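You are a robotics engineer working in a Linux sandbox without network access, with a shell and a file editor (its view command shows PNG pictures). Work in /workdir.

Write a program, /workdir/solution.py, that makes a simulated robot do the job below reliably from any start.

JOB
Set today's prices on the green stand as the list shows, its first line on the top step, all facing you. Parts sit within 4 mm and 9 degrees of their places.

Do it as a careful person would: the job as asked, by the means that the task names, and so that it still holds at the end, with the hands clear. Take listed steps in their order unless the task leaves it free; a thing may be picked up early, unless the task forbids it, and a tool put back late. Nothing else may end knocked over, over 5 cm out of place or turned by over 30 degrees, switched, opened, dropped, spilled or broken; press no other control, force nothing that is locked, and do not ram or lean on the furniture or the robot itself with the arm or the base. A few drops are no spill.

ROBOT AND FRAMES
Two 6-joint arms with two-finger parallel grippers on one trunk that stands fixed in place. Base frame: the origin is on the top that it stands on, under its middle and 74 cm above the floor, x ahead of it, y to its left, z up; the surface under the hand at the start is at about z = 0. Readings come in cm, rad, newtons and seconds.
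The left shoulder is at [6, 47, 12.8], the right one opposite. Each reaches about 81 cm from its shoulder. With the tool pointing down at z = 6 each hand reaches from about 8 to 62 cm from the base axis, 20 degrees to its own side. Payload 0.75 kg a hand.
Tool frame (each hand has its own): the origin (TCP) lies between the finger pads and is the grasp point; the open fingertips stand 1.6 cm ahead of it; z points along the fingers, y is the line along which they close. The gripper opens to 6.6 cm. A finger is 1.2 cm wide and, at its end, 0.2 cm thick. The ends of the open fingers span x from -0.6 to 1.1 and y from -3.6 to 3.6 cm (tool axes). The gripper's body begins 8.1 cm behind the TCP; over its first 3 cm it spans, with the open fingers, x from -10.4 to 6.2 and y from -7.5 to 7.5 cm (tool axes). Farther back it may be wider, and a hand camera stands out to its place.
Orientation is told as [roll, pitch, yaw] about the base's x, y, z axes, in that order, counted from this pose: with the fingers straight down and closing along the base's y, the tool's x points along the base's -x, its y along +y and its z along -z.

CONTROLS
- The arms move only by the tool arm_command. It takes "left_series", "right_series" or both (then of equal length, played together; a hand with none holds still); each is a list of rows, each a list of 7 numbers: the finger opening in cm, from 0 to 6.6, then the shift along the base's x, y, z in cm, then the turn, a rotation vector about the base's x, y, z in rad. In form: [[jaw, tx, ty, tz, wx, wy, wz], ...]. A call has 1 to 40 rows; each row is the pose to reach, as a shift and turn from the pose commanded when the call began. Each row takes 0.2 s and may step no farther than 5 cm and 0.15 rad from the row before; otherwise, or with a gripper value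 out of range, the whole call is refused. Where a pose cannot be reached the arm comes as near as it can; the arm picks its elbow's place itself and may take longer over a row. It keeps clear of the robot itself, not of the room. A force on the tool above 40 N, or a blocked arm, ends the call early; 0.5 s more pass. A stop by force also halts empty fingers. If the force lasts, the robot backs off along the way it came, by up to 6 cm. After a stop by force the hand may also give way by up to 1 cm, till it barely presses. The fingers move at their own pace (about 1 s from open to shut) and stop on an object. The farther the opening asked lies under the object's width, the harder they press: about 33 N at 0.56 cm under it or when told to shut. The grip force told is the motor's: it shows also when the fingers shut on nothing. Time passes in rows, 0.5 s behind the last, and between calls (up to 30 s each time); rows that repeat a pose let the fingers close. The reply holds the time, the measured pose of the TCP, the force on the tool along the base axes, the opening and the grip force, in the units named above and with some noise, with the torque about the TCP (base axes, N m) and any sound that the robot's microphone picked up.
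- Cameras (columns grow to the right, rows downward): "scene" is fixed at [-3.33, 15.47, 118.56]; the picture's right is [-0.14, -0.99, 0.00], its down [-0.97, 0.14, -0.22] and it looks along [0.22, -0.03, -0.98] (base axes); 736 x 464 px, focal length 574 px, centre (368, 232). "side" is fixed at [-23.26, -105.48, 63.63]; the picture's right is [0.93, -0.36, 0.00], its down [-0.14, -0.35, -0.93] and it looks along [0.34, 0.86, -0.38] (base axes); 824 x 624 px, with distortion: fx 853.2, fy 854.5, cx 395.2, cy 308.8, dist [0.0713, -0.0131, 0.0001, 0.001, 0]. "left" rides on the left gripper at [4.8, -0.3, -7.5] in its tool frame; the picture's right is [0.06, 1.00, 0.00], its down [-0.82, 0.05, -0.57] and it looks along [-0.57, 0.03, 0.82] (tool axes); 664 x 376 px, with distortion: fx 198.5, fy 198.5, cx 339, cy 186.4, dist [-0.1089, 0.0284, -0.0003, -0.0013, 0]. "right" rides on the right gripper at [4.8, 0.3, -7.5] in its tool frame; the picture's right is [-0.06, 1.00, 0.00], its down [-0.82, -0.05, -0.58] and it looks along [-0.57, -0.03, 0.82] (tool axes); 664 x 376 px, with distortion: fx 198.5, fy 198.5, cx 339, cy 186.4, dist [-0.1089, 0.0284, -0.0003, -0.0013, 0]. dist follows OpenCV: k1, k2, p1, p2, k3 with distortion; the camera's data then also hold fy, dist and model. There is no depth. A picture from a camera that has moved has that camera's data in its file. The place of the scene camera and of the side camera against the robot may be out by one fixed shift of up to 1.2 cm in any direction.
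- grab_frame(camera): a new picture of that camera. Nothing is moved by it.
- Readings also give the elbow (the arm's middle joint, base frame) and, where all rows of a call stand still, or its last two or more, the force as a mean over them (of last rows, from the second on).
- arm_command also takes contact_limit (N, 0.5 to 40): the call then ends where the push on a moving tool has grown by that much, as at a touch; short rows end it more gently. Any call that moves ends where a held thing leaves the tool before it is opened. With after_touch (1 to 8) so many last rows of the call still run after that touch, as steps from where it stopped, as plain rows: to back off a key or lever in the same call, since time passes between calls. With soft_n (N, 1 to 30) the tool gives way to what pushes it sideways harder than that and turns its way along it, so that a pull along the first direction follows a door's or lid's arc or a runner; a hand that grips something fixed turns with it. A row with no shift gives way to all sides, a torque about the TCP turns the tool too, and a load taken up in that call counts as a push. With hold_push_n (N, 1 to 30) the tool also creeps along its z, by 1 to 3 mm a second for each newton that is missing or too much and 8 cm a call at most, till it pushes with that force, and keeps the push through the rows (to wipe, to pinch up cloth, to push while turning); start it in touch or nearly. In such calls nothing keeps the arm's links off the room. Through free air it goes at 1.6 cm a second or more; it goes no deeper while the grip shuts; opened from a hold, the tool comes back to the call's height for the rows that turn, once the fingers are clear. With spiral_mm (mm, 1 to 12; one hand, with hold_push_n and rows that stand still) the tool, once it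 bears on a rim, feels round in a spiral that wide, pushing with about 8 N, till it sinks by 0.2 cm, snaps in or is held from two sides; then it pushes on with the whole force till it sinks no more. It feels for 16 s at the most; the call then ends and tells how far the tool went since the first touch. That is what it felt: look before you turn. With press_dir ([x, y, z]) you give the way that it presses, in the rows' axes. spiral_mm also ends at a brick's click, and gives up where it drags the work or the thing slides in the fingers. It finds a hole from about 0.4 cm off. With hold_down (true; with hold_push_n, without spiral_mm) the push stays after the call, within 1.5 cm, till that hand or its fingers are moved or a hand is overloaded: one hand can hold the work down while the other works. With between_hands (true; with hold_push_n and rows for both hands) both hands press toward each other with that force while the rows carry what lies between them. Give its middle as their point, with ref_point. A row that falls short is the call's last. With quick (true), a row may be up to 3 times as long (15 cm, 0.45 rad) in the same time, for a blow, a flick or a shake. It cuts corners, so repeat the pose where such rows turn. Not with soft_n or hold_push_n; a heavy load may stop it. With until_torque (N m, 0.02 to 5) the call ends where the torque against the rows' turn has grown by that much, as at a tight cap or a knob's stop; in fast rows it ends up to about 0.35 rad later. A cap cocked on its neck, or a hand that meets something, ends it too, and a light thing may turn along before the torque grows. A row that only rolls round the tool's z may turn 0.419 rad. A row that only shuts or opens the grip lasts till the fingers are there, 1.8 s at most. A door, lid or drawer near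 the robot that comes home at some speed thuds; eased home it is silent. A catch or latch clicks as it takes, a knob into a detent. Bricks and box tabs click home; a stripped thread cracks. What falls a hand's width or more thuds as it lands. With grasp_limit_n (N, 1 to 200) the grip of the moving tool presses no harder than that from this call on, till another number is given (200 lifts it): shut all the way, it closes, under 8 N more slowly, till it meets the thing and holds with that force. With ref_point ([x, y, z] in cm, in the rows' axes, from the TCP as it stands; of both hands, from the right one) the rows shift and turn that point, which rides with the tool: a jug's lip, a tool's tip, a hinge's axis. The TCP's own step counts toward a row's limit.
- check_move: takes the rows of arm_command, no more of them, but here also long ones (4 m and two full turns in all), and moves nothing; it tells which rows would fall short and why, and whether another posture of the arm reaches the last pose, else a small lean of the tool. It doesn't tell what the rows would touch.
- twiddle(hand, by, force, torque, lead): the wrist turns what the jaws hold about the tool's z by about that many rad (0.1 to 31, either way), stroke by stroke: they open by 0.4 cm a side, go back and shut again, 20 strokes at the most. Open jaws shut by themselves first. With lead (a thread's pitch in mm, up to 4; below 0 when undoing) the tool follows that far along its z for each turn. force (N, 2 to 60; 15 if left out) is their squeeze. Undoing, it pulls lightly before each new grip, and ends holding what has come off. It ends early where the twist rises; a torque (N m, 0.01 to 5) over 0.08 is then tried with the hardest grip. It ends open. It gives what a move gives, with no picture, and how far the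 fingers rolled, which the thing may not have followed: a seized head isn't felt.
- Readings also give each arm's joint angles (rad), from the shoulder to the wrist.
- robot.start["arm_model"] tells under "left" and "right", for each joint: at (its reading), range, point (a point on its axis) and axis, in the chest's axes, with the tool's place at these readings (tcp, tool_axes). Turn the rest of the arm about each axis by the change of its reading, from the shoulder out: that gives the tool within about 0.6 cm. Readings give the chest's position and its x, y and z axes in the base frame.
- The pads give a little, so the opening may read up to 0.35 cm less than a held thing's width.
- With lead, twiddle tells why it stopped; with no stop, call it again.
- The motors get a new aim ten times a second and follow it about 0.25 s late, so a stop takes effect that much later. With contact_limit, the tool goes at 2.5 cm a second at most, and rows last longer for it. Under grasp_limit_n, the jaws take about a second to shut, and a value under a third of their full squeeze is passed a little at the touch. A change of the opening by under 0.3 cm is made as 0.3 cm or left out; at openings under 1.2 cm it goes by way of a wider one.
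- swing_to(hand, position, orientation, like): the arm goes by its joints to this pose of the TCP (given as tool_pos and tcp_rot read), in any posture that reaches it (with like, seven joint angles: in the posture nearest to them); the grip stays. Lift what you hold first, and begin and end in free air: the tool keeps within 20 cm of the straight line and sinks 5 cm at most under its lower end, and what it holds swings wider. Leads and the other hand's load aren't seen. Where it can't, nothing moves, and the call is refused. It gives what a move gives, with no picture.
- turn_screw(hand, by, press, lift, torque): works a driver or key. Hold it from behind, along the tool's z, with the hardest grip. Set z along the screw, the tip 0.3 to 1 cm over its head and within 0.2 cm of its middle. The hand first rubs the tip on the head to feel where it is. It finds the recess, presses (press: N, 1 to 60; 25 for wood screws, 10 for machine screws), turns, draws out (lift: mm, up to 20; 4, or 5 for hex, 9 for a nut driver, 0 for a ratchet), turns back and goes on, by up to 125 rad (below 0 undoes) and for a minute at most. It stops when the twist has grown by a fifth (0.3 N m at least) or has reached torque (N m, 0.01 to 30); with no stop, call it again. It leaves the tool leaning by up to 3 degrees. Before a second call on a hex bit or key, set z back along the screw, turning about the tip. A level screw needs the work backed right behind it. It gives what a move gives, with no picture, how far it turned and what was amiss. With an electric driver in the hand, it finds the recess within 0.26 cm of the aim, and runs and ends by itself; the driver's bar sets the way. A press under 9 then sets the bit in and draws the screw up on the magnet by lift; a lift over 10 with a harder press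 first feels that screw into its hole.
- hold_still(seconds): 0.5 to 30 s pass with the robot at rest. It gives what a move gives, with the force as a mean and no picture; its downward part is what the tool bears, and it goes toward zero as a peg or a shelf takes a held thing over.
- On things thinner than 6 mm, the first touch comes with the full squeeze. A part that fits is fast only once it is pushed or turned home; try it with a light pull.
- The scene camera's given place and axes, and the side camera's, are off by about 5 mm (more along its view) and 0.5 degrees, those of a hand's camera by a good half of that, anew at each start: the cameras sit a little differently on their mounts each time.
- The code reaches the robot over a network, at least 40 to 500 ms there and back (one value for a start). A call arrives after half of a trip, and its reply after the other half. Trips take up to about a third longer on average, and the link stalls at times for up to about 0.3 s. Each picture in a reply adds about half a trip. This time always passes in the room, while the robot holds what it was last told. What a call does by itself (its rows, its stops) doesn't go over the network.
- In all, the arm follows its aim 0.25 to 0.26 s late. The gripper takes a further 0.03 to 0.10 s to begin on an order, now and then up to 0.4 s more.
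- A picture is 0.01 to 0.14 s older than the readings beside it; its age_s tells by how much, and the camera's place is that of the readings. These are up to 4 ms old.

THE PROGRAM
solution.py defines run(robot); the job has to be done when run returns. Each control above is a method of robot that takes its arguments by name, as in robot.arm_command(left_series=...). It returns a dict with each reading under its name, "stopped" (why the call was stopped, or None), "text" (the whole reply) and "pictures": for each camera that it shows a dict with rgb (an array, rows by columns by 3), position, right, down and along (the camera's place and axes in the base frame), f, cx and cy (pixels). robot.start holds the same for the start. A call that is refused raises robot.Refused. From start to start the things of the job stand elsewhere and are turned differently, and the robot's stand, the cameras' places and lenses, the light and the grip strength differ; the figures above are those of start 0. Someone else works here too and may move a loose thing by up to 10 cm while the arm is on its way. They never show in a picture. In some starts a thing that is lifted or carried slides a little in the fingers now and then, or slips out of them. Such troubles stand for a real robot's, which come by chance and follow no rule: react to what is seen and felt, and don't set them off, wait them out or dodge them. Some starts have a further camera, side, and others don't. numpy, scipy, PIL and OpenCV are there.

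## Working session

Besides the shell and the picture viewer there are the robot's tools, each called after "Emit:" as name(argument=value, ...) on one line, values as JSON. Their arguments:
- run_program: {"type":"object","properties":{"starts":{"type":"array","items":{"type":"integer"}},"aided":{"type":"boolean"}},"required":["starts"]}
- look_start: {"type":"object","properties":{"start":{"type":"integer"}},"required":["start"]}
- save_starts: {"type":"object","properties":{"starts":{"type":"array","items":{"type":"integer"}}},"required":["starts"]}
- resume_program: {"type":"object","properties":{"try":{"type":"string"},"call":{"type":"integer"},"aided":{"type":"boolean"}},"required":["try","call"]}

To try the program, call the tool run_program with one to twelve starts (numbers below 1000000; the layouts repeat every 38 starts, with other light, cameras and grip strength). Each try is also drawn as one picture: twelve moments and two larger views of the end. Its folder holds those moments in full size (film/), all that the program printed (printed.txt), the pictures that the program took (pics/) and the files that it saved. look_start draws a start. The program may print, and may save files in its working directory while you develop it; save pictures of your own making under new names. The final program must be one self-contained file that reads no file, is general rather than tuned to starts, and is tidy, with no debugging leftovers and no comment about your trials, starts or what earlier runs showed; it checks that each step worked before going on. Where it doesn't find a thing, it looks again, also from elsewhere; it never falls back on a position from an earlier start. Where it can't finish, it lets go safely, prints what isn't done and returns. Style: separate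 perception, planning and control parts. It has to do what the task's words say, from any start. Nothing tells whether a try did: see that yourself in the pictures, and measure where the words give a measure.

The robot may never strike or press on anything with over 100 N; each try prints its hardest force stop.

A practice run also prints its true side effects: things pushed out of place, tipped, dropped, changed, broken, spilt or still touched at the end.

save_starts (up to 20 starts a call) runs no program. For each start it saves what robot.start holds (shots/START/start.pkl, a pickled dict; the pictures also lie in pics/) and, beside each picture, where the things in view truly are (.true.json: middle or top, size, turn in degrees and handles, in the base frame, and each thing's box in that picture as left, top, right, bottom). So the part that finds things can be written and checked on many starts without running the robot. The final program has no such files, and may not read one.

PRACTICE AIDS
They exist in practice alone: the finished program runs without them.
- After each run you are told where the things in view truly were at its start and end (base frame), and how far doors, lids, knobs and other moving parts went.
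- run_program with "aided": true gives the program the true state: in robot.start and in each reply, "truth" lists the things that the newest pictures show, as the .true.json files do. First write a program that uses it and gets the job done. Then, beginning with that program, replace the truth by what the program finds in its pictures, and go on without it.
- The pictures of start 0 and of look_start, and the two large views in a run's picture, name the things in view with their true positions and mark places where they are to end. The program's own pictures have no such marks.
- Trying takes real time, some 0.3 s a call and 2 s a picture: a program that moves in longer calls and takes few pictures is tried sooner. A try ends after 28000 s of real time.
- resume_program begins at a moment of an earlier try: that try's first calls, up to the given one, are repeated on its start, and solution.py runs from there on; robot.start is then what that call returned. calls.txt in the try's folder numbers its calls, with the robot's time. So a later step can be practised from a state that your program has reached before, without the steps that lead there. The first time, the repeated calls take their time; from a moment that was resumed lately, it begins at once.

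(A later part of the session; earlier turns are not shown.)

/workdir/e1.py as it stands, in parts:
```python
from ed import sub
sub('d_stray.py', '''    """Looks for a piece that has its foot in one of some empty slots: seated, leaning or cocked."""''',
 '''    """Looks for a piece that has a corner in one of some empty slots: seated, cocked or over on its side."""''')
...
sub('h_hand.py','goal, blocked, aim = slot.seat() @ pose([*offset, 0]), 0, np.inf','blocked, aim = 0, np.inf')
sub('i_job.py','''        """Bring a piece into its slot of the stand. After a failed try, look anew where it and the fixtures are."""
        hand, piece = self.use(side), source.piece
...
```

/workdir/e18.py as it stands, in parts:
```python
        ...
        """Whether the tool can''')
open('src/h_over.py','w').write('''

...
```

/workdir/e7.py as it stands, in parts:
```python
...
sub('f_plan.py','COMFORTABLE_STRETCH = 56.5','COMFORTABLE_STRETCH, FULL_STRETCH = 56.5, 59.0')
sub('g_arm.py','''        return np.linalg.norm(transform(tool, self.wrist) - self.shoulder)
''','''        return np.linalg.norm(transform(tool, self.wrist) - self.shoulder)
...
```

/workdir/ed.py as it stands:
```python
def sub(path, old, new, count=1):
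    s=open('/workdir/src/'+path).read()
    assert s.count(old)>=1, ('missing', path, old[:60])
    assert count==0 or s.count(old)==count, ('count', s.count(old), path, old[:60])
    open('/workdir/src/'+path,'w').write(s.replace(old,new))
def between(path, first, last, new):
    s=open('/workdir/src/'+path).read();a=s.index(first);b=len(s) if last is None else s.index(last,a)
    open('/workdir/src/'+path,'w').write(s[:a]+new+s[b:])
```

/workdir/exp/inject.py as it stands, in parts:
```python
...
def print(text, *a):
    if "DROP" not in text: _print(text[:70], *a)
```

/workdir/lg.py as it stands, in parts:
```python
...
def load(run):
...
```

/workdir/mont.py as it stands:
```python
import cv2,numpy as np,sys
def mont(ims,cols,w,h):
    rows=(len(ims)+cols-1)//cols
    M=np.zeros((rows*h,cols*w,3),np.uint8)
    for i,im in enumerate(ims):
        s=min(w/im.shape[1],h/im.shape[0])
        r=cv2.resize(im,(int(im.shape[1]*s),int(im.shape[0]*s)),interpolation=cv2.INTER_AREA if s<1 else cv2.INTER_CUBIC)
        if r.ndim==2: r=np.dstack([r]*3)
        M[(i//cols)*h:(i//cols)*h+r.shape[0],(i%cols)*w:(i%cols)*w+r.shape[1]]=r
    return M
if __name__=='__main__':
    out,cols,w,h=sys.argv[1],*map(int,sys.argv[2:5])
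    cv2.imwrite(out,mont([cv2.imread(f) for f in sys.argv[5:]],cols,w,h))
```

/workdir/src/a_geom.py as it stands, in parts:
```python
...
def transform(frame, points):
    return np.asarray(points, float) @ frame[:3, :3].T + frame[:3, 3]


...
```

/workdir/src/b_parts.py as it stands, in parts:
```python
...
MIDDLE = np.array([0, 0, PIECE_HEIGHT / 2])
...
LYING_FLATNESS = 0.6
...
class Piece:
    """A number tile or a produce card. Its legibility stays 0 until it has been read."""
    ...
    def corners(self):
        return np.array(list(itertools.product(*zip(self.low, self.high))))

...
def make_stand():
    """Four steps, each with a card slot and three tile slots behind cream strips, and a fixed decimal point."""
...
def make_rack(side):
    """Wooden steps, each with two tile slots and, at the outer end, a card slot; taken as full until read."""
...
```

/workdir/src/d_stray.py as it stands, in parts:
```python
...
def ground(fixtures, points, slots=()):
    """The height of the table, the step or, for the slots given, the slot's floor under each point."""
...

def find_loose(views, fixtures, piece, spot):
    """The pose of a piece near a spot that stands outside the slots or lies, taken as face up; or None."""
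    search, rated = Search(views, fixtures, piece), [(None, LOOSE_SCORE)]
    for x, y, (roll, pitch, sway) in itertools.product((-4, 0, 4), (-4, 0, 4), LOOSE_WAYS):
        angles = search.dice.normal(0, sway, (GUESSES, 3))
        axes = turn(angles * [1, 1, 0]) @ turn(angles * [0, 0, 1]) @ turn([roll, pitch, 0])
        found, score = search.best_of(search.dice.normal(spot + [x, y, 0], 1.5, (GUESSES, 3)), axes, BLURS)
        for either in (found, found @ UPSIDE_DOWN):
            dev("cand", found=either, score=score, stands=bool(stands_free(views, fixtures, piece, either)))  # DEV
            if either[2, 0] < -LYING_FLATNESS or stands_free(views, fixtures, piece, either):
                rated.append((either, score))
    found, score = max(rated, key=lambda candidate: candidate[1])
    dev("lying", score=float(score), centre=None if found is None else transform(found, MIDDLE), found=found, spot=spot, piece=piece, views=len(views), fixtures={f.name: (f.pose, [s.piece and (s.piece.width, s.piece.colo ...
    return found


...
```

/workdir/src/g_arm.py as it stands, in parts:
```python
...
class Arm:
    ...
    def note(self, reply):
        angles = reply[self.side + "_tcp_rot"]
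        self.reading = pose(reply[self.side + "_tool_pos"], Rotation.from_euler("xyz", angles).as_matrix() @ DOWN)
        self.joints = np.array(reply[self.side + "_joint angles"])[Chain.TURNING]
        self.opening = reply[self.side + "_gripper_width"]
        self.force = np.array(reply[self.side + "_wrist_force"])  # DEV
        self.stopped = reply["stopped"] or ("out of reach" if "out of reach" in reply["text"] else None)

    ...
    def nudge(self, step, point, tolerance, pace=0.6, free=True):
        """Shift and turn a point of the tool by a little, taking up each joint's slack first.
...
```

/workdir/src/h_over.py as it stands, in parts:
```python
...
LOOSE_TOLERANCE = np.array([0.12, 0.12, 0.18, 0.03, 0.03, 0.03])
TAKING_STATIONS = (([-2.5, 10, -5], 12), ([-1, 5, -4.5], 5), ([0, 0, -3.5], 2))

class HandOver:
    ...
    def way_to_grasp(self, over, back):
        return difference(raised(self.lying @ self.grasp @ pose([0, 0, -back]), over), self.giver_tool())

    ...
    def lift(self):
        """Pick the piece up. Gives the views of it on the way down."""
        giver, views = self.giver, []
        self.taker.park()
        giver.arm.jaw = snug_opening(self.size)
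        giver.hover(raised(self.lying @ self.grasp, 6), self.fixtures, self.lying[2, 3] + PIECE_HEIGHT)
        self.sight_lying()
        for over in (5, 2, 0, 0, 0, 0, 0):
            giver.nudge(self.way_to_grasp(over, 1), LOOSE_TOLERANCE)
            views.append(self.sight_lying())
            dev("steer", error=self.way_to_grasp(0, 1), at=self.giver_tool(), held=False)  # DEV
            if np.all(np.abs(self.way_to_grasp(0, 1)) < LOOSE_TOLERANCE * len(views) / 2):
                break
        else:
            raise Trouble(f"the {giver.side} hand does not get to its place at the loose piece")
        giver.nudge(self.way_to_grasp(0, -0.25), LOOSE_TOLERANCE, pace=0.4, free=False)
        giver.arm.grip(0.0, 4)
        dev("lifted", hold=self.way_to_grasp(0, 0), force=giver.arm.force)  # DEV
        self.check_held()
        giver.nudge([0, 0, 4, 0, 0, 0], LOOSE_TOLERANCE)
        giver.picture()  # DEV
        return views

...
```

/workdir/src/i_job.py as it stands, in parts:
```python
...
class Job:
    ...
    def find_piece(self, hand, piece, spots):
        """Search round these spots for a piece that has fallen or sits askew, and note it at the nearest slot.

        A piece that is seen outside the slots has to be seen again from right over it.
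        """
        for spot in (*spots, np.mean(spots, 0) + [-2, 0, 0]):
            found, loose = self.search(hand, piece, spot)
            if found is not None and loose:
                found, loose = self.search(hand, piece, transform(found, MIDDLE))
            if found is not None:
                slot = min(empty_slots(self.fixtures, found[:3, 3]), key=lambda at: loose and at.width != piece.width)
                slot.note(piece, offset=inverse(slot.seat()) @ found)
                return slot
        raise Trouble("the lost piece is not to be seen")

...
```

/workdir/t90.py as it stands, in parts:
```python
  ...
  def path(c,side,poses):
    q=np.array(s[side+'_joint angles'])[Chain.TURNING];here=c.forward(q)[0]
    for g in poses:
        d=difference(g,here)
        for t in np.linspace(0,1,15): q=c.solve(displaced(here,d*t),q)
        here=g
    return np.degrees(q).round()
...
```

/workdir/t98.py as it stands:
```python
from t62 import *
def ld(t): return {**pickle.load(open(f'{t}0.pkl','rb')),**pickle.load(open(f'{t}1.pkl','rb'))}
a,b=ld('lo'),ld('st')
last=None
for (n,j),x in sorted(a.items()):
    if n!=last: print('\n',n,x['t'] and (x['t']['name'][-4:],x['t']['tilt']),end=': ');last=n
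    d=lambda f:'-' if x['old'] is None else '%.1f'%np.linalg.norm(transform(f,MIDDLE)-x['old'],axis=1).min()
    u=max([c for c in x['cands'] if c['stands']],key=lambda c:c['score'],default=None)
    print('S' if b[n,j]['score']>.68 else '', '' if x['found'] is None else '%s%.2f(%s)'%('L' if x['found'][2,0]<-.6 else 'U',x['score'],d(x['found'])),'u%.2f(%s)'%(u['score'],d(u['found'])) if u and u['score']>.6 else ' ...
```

Emit:
run_program(starts=[6,8,7,13,17,21], aided=true)

```text
start 6: the program ran to its end; ended at 375 s after 167 calls; force stops 2, the hardest at 47 N; side effects: price n6 a tipped; price n6 a was pushed out of place; picture: runs/034_start6/film.png
truly, at the start (base frame, cm): tomato card middle [26.2, 38.5, 5.7], turned -90.0 degrees; number one tile middle [21.0, 31.5, 4.5], turned -90.0 degrees; number two tile middle [15.8, -16.5, 3.3], turned -90.0 degrees; number five tile middle [21.0, 26.5, 4.5], turned -90.0 degrees; aubergine card middle [26.2, -28.5, 5.7], turned -90.0 degrees; number one tile middle [21.0, -16.5, 4.5], turned -90.0 degrees; number four tile middle [15.8, 31.5, 3.3], turned -90.0 degrees; number zero tile middle [15.8, 26.5, 3.3], turned -90.0 degrees; carrot card middle [21.0, 38.5, 4.5], turned -90.0 degrees; number zero tile middle [15.8, -21.5, 3.3], turned -90.0 degrees; number seven tile middle [31.4, -21.5, 6.9], turned -90.0 degrees; number five tile middle [26.2, -16.5, 5.7], turned -90.0 degrees; lime card middle [21.0, -28.5, 4.5], turned -90.0 degrees; number zero tile middle [26.2, -21.5, 5.7], turned -90.0 degrees; number eight tile middle [26.2, 31.5, 5.7], turned -90.0 degrees; number zero tile middle [31.4, -16.5, 6.9], turned -90.0 degrees
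truly, at the end (base frame, cm): tomato card middle [26.2, 38.5, 5.7], turned -90.0 degrees; number one tile middle [21.0, 31.5, 4.5], turned -90.0 degrees; number two tile middle [15.8, -16.4, 3.3], turned -91.0 degrees; number five tile middle [21.0, 26.5, 4.5], turned -90.0 degrees; aubergine card middle [26.2, -28.5, 5.7], turned -90.0 degrees; number one tile middle [21.4, -16.4, 4.5], turned -90.0 degrees; number four tile middle [15.8, 31.5, 3.3], turned -90.0 degrees; number zero tile middle [15.8, 26.5, 3.3], turned -90.0 degrees; carrot card middle [21.0, 38.5, 4.5], turned -90.0 degrees; number zero tile middle [15.4, -21.6, 3.3], turned -90.0 degrees; number seven tile middle [31.4, -21.5, 6.9], turned -90.0 degrees; number five tile middle [26.2, -16.5, 5.7], turned -90.0 degrees; lime card middle [18.9, -22.6, 2.9], turned -90.0 degrees; number zero tile middle [26.6, -21.5, 5.7], turned -90.0 degrees; number eight tile middle [26.2, 31.5, 5.7], turned -90.0 degrees; number zero tile middle [31.4, -16.5, 6.9], turned -90.0 degrees
cpu 159

start 8: the program ran to its end; ended at 1648 s after 807 calls; force stops 1, the hardest at 47 N; side effects: none; picture: runs/034_start8/film.png
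truly, at the start (base frame, cm): tomato card middle [26.2, 38.5, 5.7], turned -90.0 degrees; number one tile middle [21.0, 31.5, 4.5], turned -90.0 degrees; number two tile middle [15.8, -16.5, 3.3], turned -90.0 degrees; number five tile middle [21.0, 26.5, 4.5], turned -90.0 degrees; aubergine card middle [26.2, -28.5, 5.7], turned -90.0 degrees; number one tile middle [21.0, -16.5, 4.5], turned -90.0 degrees; number four tile middle [15.8, 31.5, 3.3], turned -90.0 degrees; number zero tile middle [15.8, 26.5, 3.3], turned -90.0 degrees; carrot card middle [21.0, 38.5, 4.5], turned -90.0 degrees; number zero tile middle [15.8, -21.5, 3.3], turned -90.0 degrees; number seven tile middle [31.4, -21.5, 6.9], turned -90.0 degrees; number five tile middle [26.2, -16.5, 5.7], turned -90.0 degrees; lime card middle [21.0, -28.5, 4.5], turned -90.0 degrees; number zero tile middle [26.2, -21.5, 5.7], turned -90.0 degrees; number eight tile middle [26.2, 31.5, 5.7], turned -90.0 degrees; number zero tile middle [31.4, -16.5, 6.9], turned -90.0 degrees
truly, at the end (base frame, cm): tomato card middle [26.6, 38.6, 5.7], turned -90.0 degrees; number one tile middle [20.6, 31.4, 4.5], turned -90.0 degrees; number two tile middle [15.8, -16.4, 3.3], turned -90.0 degrees; number five tile middle [21.3, -5.3, 5.6], turned -90.0 degrees; aubergine card middle [26.2, -28.5, 5.7], turned -90.0 degrees; number one tile middle [21.0, -16.5, 4.5], turned -90.0 degrees; number four tile middle [15.8, 31.5, 3.3], turned -90.0 degrees; number zero tile middle [21.4, 5.6, 5.6], turned -90.0 degrees; carrot card middle [23.6, 34.7, 4.3], turned -84.0 degrees; number zero tile middle [16.2, -5.2, 3.4], turned -90.0 degrees; number seven tile middle [21.4, -0.2, 5.6], turned -90.0 degrees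; number five tile middle [25.8, -16.4, 5.7], turned -90.0 degrees; lime card middle [16.4, 13.4, 3.4], turned -90.0 degrees; number zero tile middle [16.2, 5.6, 3.4], turned -90.0 degrees; number eight tile middle [16.2, 0.0, 3.4], turned -90.0 degrees; number zero tile middle [31.8, -16.6, 6.9], turned -90.0 degrees
cpu 385

start 7: the program ran to its end; ended at 1168 s after 559 calls; force stops 2, the hardest at 50 N; side effects: none; picture: runs/034_start7/film.png
truly, at the start (base frame, cm): tomato card middle [26.2, 38.5, 5.7], turned -90.0 degrees; number one tile middle [21.0, 31.5, 4.5], turned -90.0 degrees; number two tile middle [15.8, -16.5, 3.3], turned -90.0 degrees; number five tile middle [21.0, 26.5, 4.5], turned -90.0 degrees; aubergine card middle [26.2, -28.5, 5.7], turned -90.0 degrees; number one tile middle [21.0, -16.5, 4.5], turned -90.0 degrees; number four tile middle [15.8, 31.5, 3.3], turned -90.0 degrees; number zero tile middle [15.8, 26.5, 3.3], turned -90.0 degrees; carrot card middle [21.0, 38.5, 4.5], turned -90.0 degrees; number zero tile middle [15.8, -21.5, 3.3], turned -90.0 degrees; number seven tile middle [31.4, -21.5, 6.9], turned -90.0 degrees; number five tile middle [26.2, -16.5, 5.7], turned -90.0 degrees; lime card middle [21.0, -28.5, 4.5], turned -90.0 degrees; number zero tile middle [26.2, -21.5, 5.7], turned -90.0 degrees; number eight tile middle [26.2, 31.5, 5.7], turned -90.0 degrees; number zero tile middle [31.4, -16.5, 6.9], turned -90.0 degrees
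truly, at the end (base frame, cm): tomato card middle [26.2, 38.5, 5.7], turned -90.0 degrees; number one tile middle [21.0, 31.7, 4.5], turned -90.0 degrees; number two tile middle [15.8, -16.5, 3.3], turned -90.0 degrees; number five tile middle [21.4, -5.3, 5.6], turned -89.0 degrees; aubergine card middle [26.2, -28.6, 5.7], turned -90.0 degrees; number one tile middle [21.0, -16.5, 4.5], turned -90.0 degrees; number four tile middle [15.8, 31.5, 3.3], turned -90.0 degrees; number zero tile middle [15.8, 26.5, 3.3], turned -90.0 degrees; carrot card middle [21.0, 38.5, 4.5], turned -90.0 degrees; number zero tile middle [16.1, -5.3, 3.4], turned -90.0 degrees; number seven tile middle [25.2, -21.4, 4.1], turned -116.0 degrees; number five tile middle [26.3, -16.3, 5.7], turned -90.0 degrees; lime card middle [16.2, 13.5, 3.4], turned -90.0 degrees; number zero tile middle [16.1, 5.5, 3.4], turned -90.0 degrees; number eight tile middle [16.2, 0.0, 3.4], turned -90.0 degrees; number zero tile middle [31.4, -16.4, 6.9], turned -89.0 degrees
cpu 283

start 13: the program ran to its end; ended at 220 s after 128 calls; force stops 0; side effects: none; picture: runs/034_start13/film.png
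truly, at the start (base frame, cm): tomato card middle [26.2, 38.5, 5.7], turned -90.0 degrees; number one tile middle [21.0, 31.5, 4.5], turned -90.0 degrees; number two tile middle [15.8, -16.5, 3.3], turned -90.0 degrees; number five tile middle [21.0, 26.5, 4.5], turned -90.0 degrees; aubergine card middle [26.2, -28.5, 5.7], turned -90.0 degrees; number one tile middle [21.0, -16.5, 4.5], turned -90.0 degrees; number four tile middle [15.8, 31.5, 3.3], turned -90.0 degrees; number zero tile middle [15.8, 26.5, 3.3], turned -90.0 degrees; carrot card middle [21.0, 38.5, 4.5], turned -90.0 degrees; number zero tile middle [15.8, -21.5, 3.3], turned -90.0 degrees; number seven tile middle [31.4, -21.5, 6.9], turned -90.0 degrees; number five tile middle [26.2, -16.5, 5.7], turned -90.0 degrees; lime card middle [21.0, -28.5, 4.5], turned -90.0 degrees; number zero tile middle [26.2, -21.5, 5.7], turned -90.0 degrees; number eight tile middle [26.2, 31.5, 5.7], turned -90.0 degrees; number zero tile middle [31.4, -16.5, 6.9], turned -90.0 degrees
truly, at the end (base frame, cm): tomato card middle [26.2, 38.5, 5.7], turned -90.0 degrees; number one tile middle [21.0, 31.5, 4.5], turned -90.0 degrees; number two tile middle [15.8, -16.5, 3.3], turned -90.0 degrees; number five tile middle [21.0, 26.5, 4.5], turned -90.0 degrees; aubergine card middle [26.2, -28.5, 5.7], turned -90.0 degrees; number one tile middle [21.0, -16.5, 4.5], turned -90.0 degrees; number four tile middle [15.8, 31.5, 3.3], turned -90.0 degrees; number zero tile middle [15.8, 26.5, 3.3], turned -90.0 degrees; carrot card middle [21.0, 38.5, 4.5], turned -90.0 degrees; number zero tile middle [15.8, -21.5, 3.3], turned -90.0 degrees; number seven tile middle [31.4, -21.5, 6.9], turned -90.0 degrees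; number five tile middle [26.2, -16.5, 5.7], turned -90.0 degrees; lime card middle [16.2, 13.4, 3.4], turned -90.0 degrees; number zero tile middle [16.2, 5.5, 3.4], turned -90.0 degrees; number eight tile middle [39.6, 36.3, 0.3], turned -83.0 degrees; number zero tile middle [31.4, -16.5, 6.9], turned -90.0 degrees
cpu 66

start 17: the program ran to its end; ended at 917 s after 438 calls; force stops 1, the hardest at 55 N; side effects: price n3 a tipped; price n3 a was pushed out of place; picture: runs/034_start17/film.png
truly, at the start (base frame, cm): tomato card middle [26.2, 38.5, 5.7], turned -90.0 degrees; number one tile middle [21.0, 31.5, 4.5], turned -90.0 degrees; number two tile middle [15.8, -16.5, 3.3], turned -90.0 degrees; number five tile middle [21.0, 26.5, 4.5], turned -90.0 degrees; aubergine card middle [26.2, -28.5, 5.7], turned -90.0 degrees; number one tile middle [21.0, -16.5, 4.5], turned -90.0 degrees; number four tile middle [15.8, 31.5, 3.3], turned -90.0 degrees; number zero tile middle [15.8, 26.5, 3.3], turned -90.0 degrees; carrot card middle [21.0, 38.5, 4.5], turned -90.0 degrees; number zero tile middle [15.8, -21.5, 3.3], turned -90.0 degrees; number seven tile middle [31.4, -21.5, 6.9], turned -90.0 degrees; number five tile middle [26.2, -16.5, 5.7], turned -90.0 degrees; lime card middle [21.0, -28.5, 4.5], turned -90.0 degrees; number zero tile middle [26.2, -21.5, 5.7], turned -90.0 degrees; number eight tile middle [26.2, 31.5, 5.7], turned -90.0 degrees; number zero tile middle [31.4, -16.5, 6.9], turned -90.0 degrees
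truly, at the end (base frame, cm): tomato card middle [26.2, 38.7, 5.7], turned -91.0 degrees; number one tile middle [21.0, 31.6, 4.5], turned -89.0 degrees; number two tile middle [15.8, -16.6, 3.3], turned -90.0 degrees; number five tile middle [18.6, 21.7, 1.8], turned 178.0 degrees; aubergine card middle [26.2, -28.5, 5.7], turned -90.0 degrees; number one tile middle [21.0, -16.5, 4.5], turned -90.0 degrees; number four tile middle [15.8, 31.5, 3.3], turned -90.0 degrees; number zero tile middle [15.8, 26.5, 3.3], turned -90.0 degrees; carrot card middle [21.0, 38.5, 4.5], turned -90.0 degrees; number zero tile middle [16.2, -5.2, 3.4], turned -90.0 degrees; number seven tile middle [31.4, -21.5, 6.9], turned -90.0 degrees; number five tile middle [26.2, -16.5, 5.7], turned -90.0 degrees; lime card middle [16.2, 13.5, 3.4], turned -90.0 degrees; number zero tile middle [16.2, 5.4, 3.4], turned -90.0 degrees; number eight tile middle [16.2, -0.1, 3.4], turned -90.0 degrees; number zero tile middle [31.4, -16.5, 6.9], turned -90.0 degrees
cpu 317

start 21: the program ran to its end; ended at 646 s after 367 calls; force stops 0; side effects: none; picture: runs/034_start21/film.png
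truly, at the start (base frame, cm): tomato card middle [26.2, 38.5, 5.7], turned -90.0 degrees; number one tile middle [21.0, 31.5, 4.5], turned -90.0 degrees; number two tile middle [15.8, -16.5, 3.3], turned -90.0 degrees; number five tile middle [21.0, 26.5, 4.5], turned -90.0 degrees; aubergine card middle [26.2, -28.5, 5.7], turned -90.0 degrees; number one tile middle [21.0, -16.5, 4.5], turned -90.0 degrees; number four tile middle [15.8, 31.5, 3.3], turned -90.0 degrees; number zero tile middle [15.8, 26.5, 3.3], turned -90.0 degrees; carrot card middle [21.0, 38.5, 4.5], turned -90.0 degrees; number zero tile middle [15.8, -21.5, 3.3], turned -90.0 degrees; number seven tile middle [31.4, -21.5, 6.9], turned -90.0 degrees; number five tile middle [26.2, -16.5, 5.7], turned -90.0 degrees; lime card middle [21.0, -28.5, 4.5], turned -90.0 degrees; number zero tile middle [26.2, -21.5, 5.7], turned -90.0 degrees; number eight tile middle [26.2, 31.5, 5.7], turned -90.0 degrees; number zero tile middle [31.4, -16.5, 6.9], turned -90.0 degrees
truly, at the end (base frame, cm): tomato card middle [26.2, 38.5, 5.7], turned -90.0 degrees; number one tile middle [21.0, 31.5, 4.5], turned -90.0 degrees; number two tile middle [15.8, -16.5, 3.3], turned -90.0 degrees; number five tile middle [21.4, -5.3, 5.6], turned -90.0 degrees; aubergine card middle [26.2, -28.5, 5.7], turned -90.0 degrees; number one tile middle [21.0, -16.5, 4.5], turned -90.0 degrees; number four tile middle [15.8, 31.5, 3.3], turned -90.0 degrees; number zero tile middle [15.8, 26.5, 3.3], turned -90.0 degrees; carrot card middle [21.0, 38.5, 4.5], turned -90.0 degrees; number zero tile middle [16.1, -5.2, 3.4], turned -90.0 degrees; number seven tile middle [41.7, -22.5, 0.3], turned -81.0 degrees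; number five tile middle [26.2, -16.5, 5.7], turned -90.0 degrees; lime card middle [16.2, 13.6, 3.4], turned -90.0 degrees; number zero tile middle [16.1, 5.6, 3.4], turned -90.0 degrees; number eight tile middle [16.2, 0.0, 3.4], turned -90.0 degrees; number zero tile middle [31.4, -16.4, 6.9], turned -90.0 degrees
cpu 141
```

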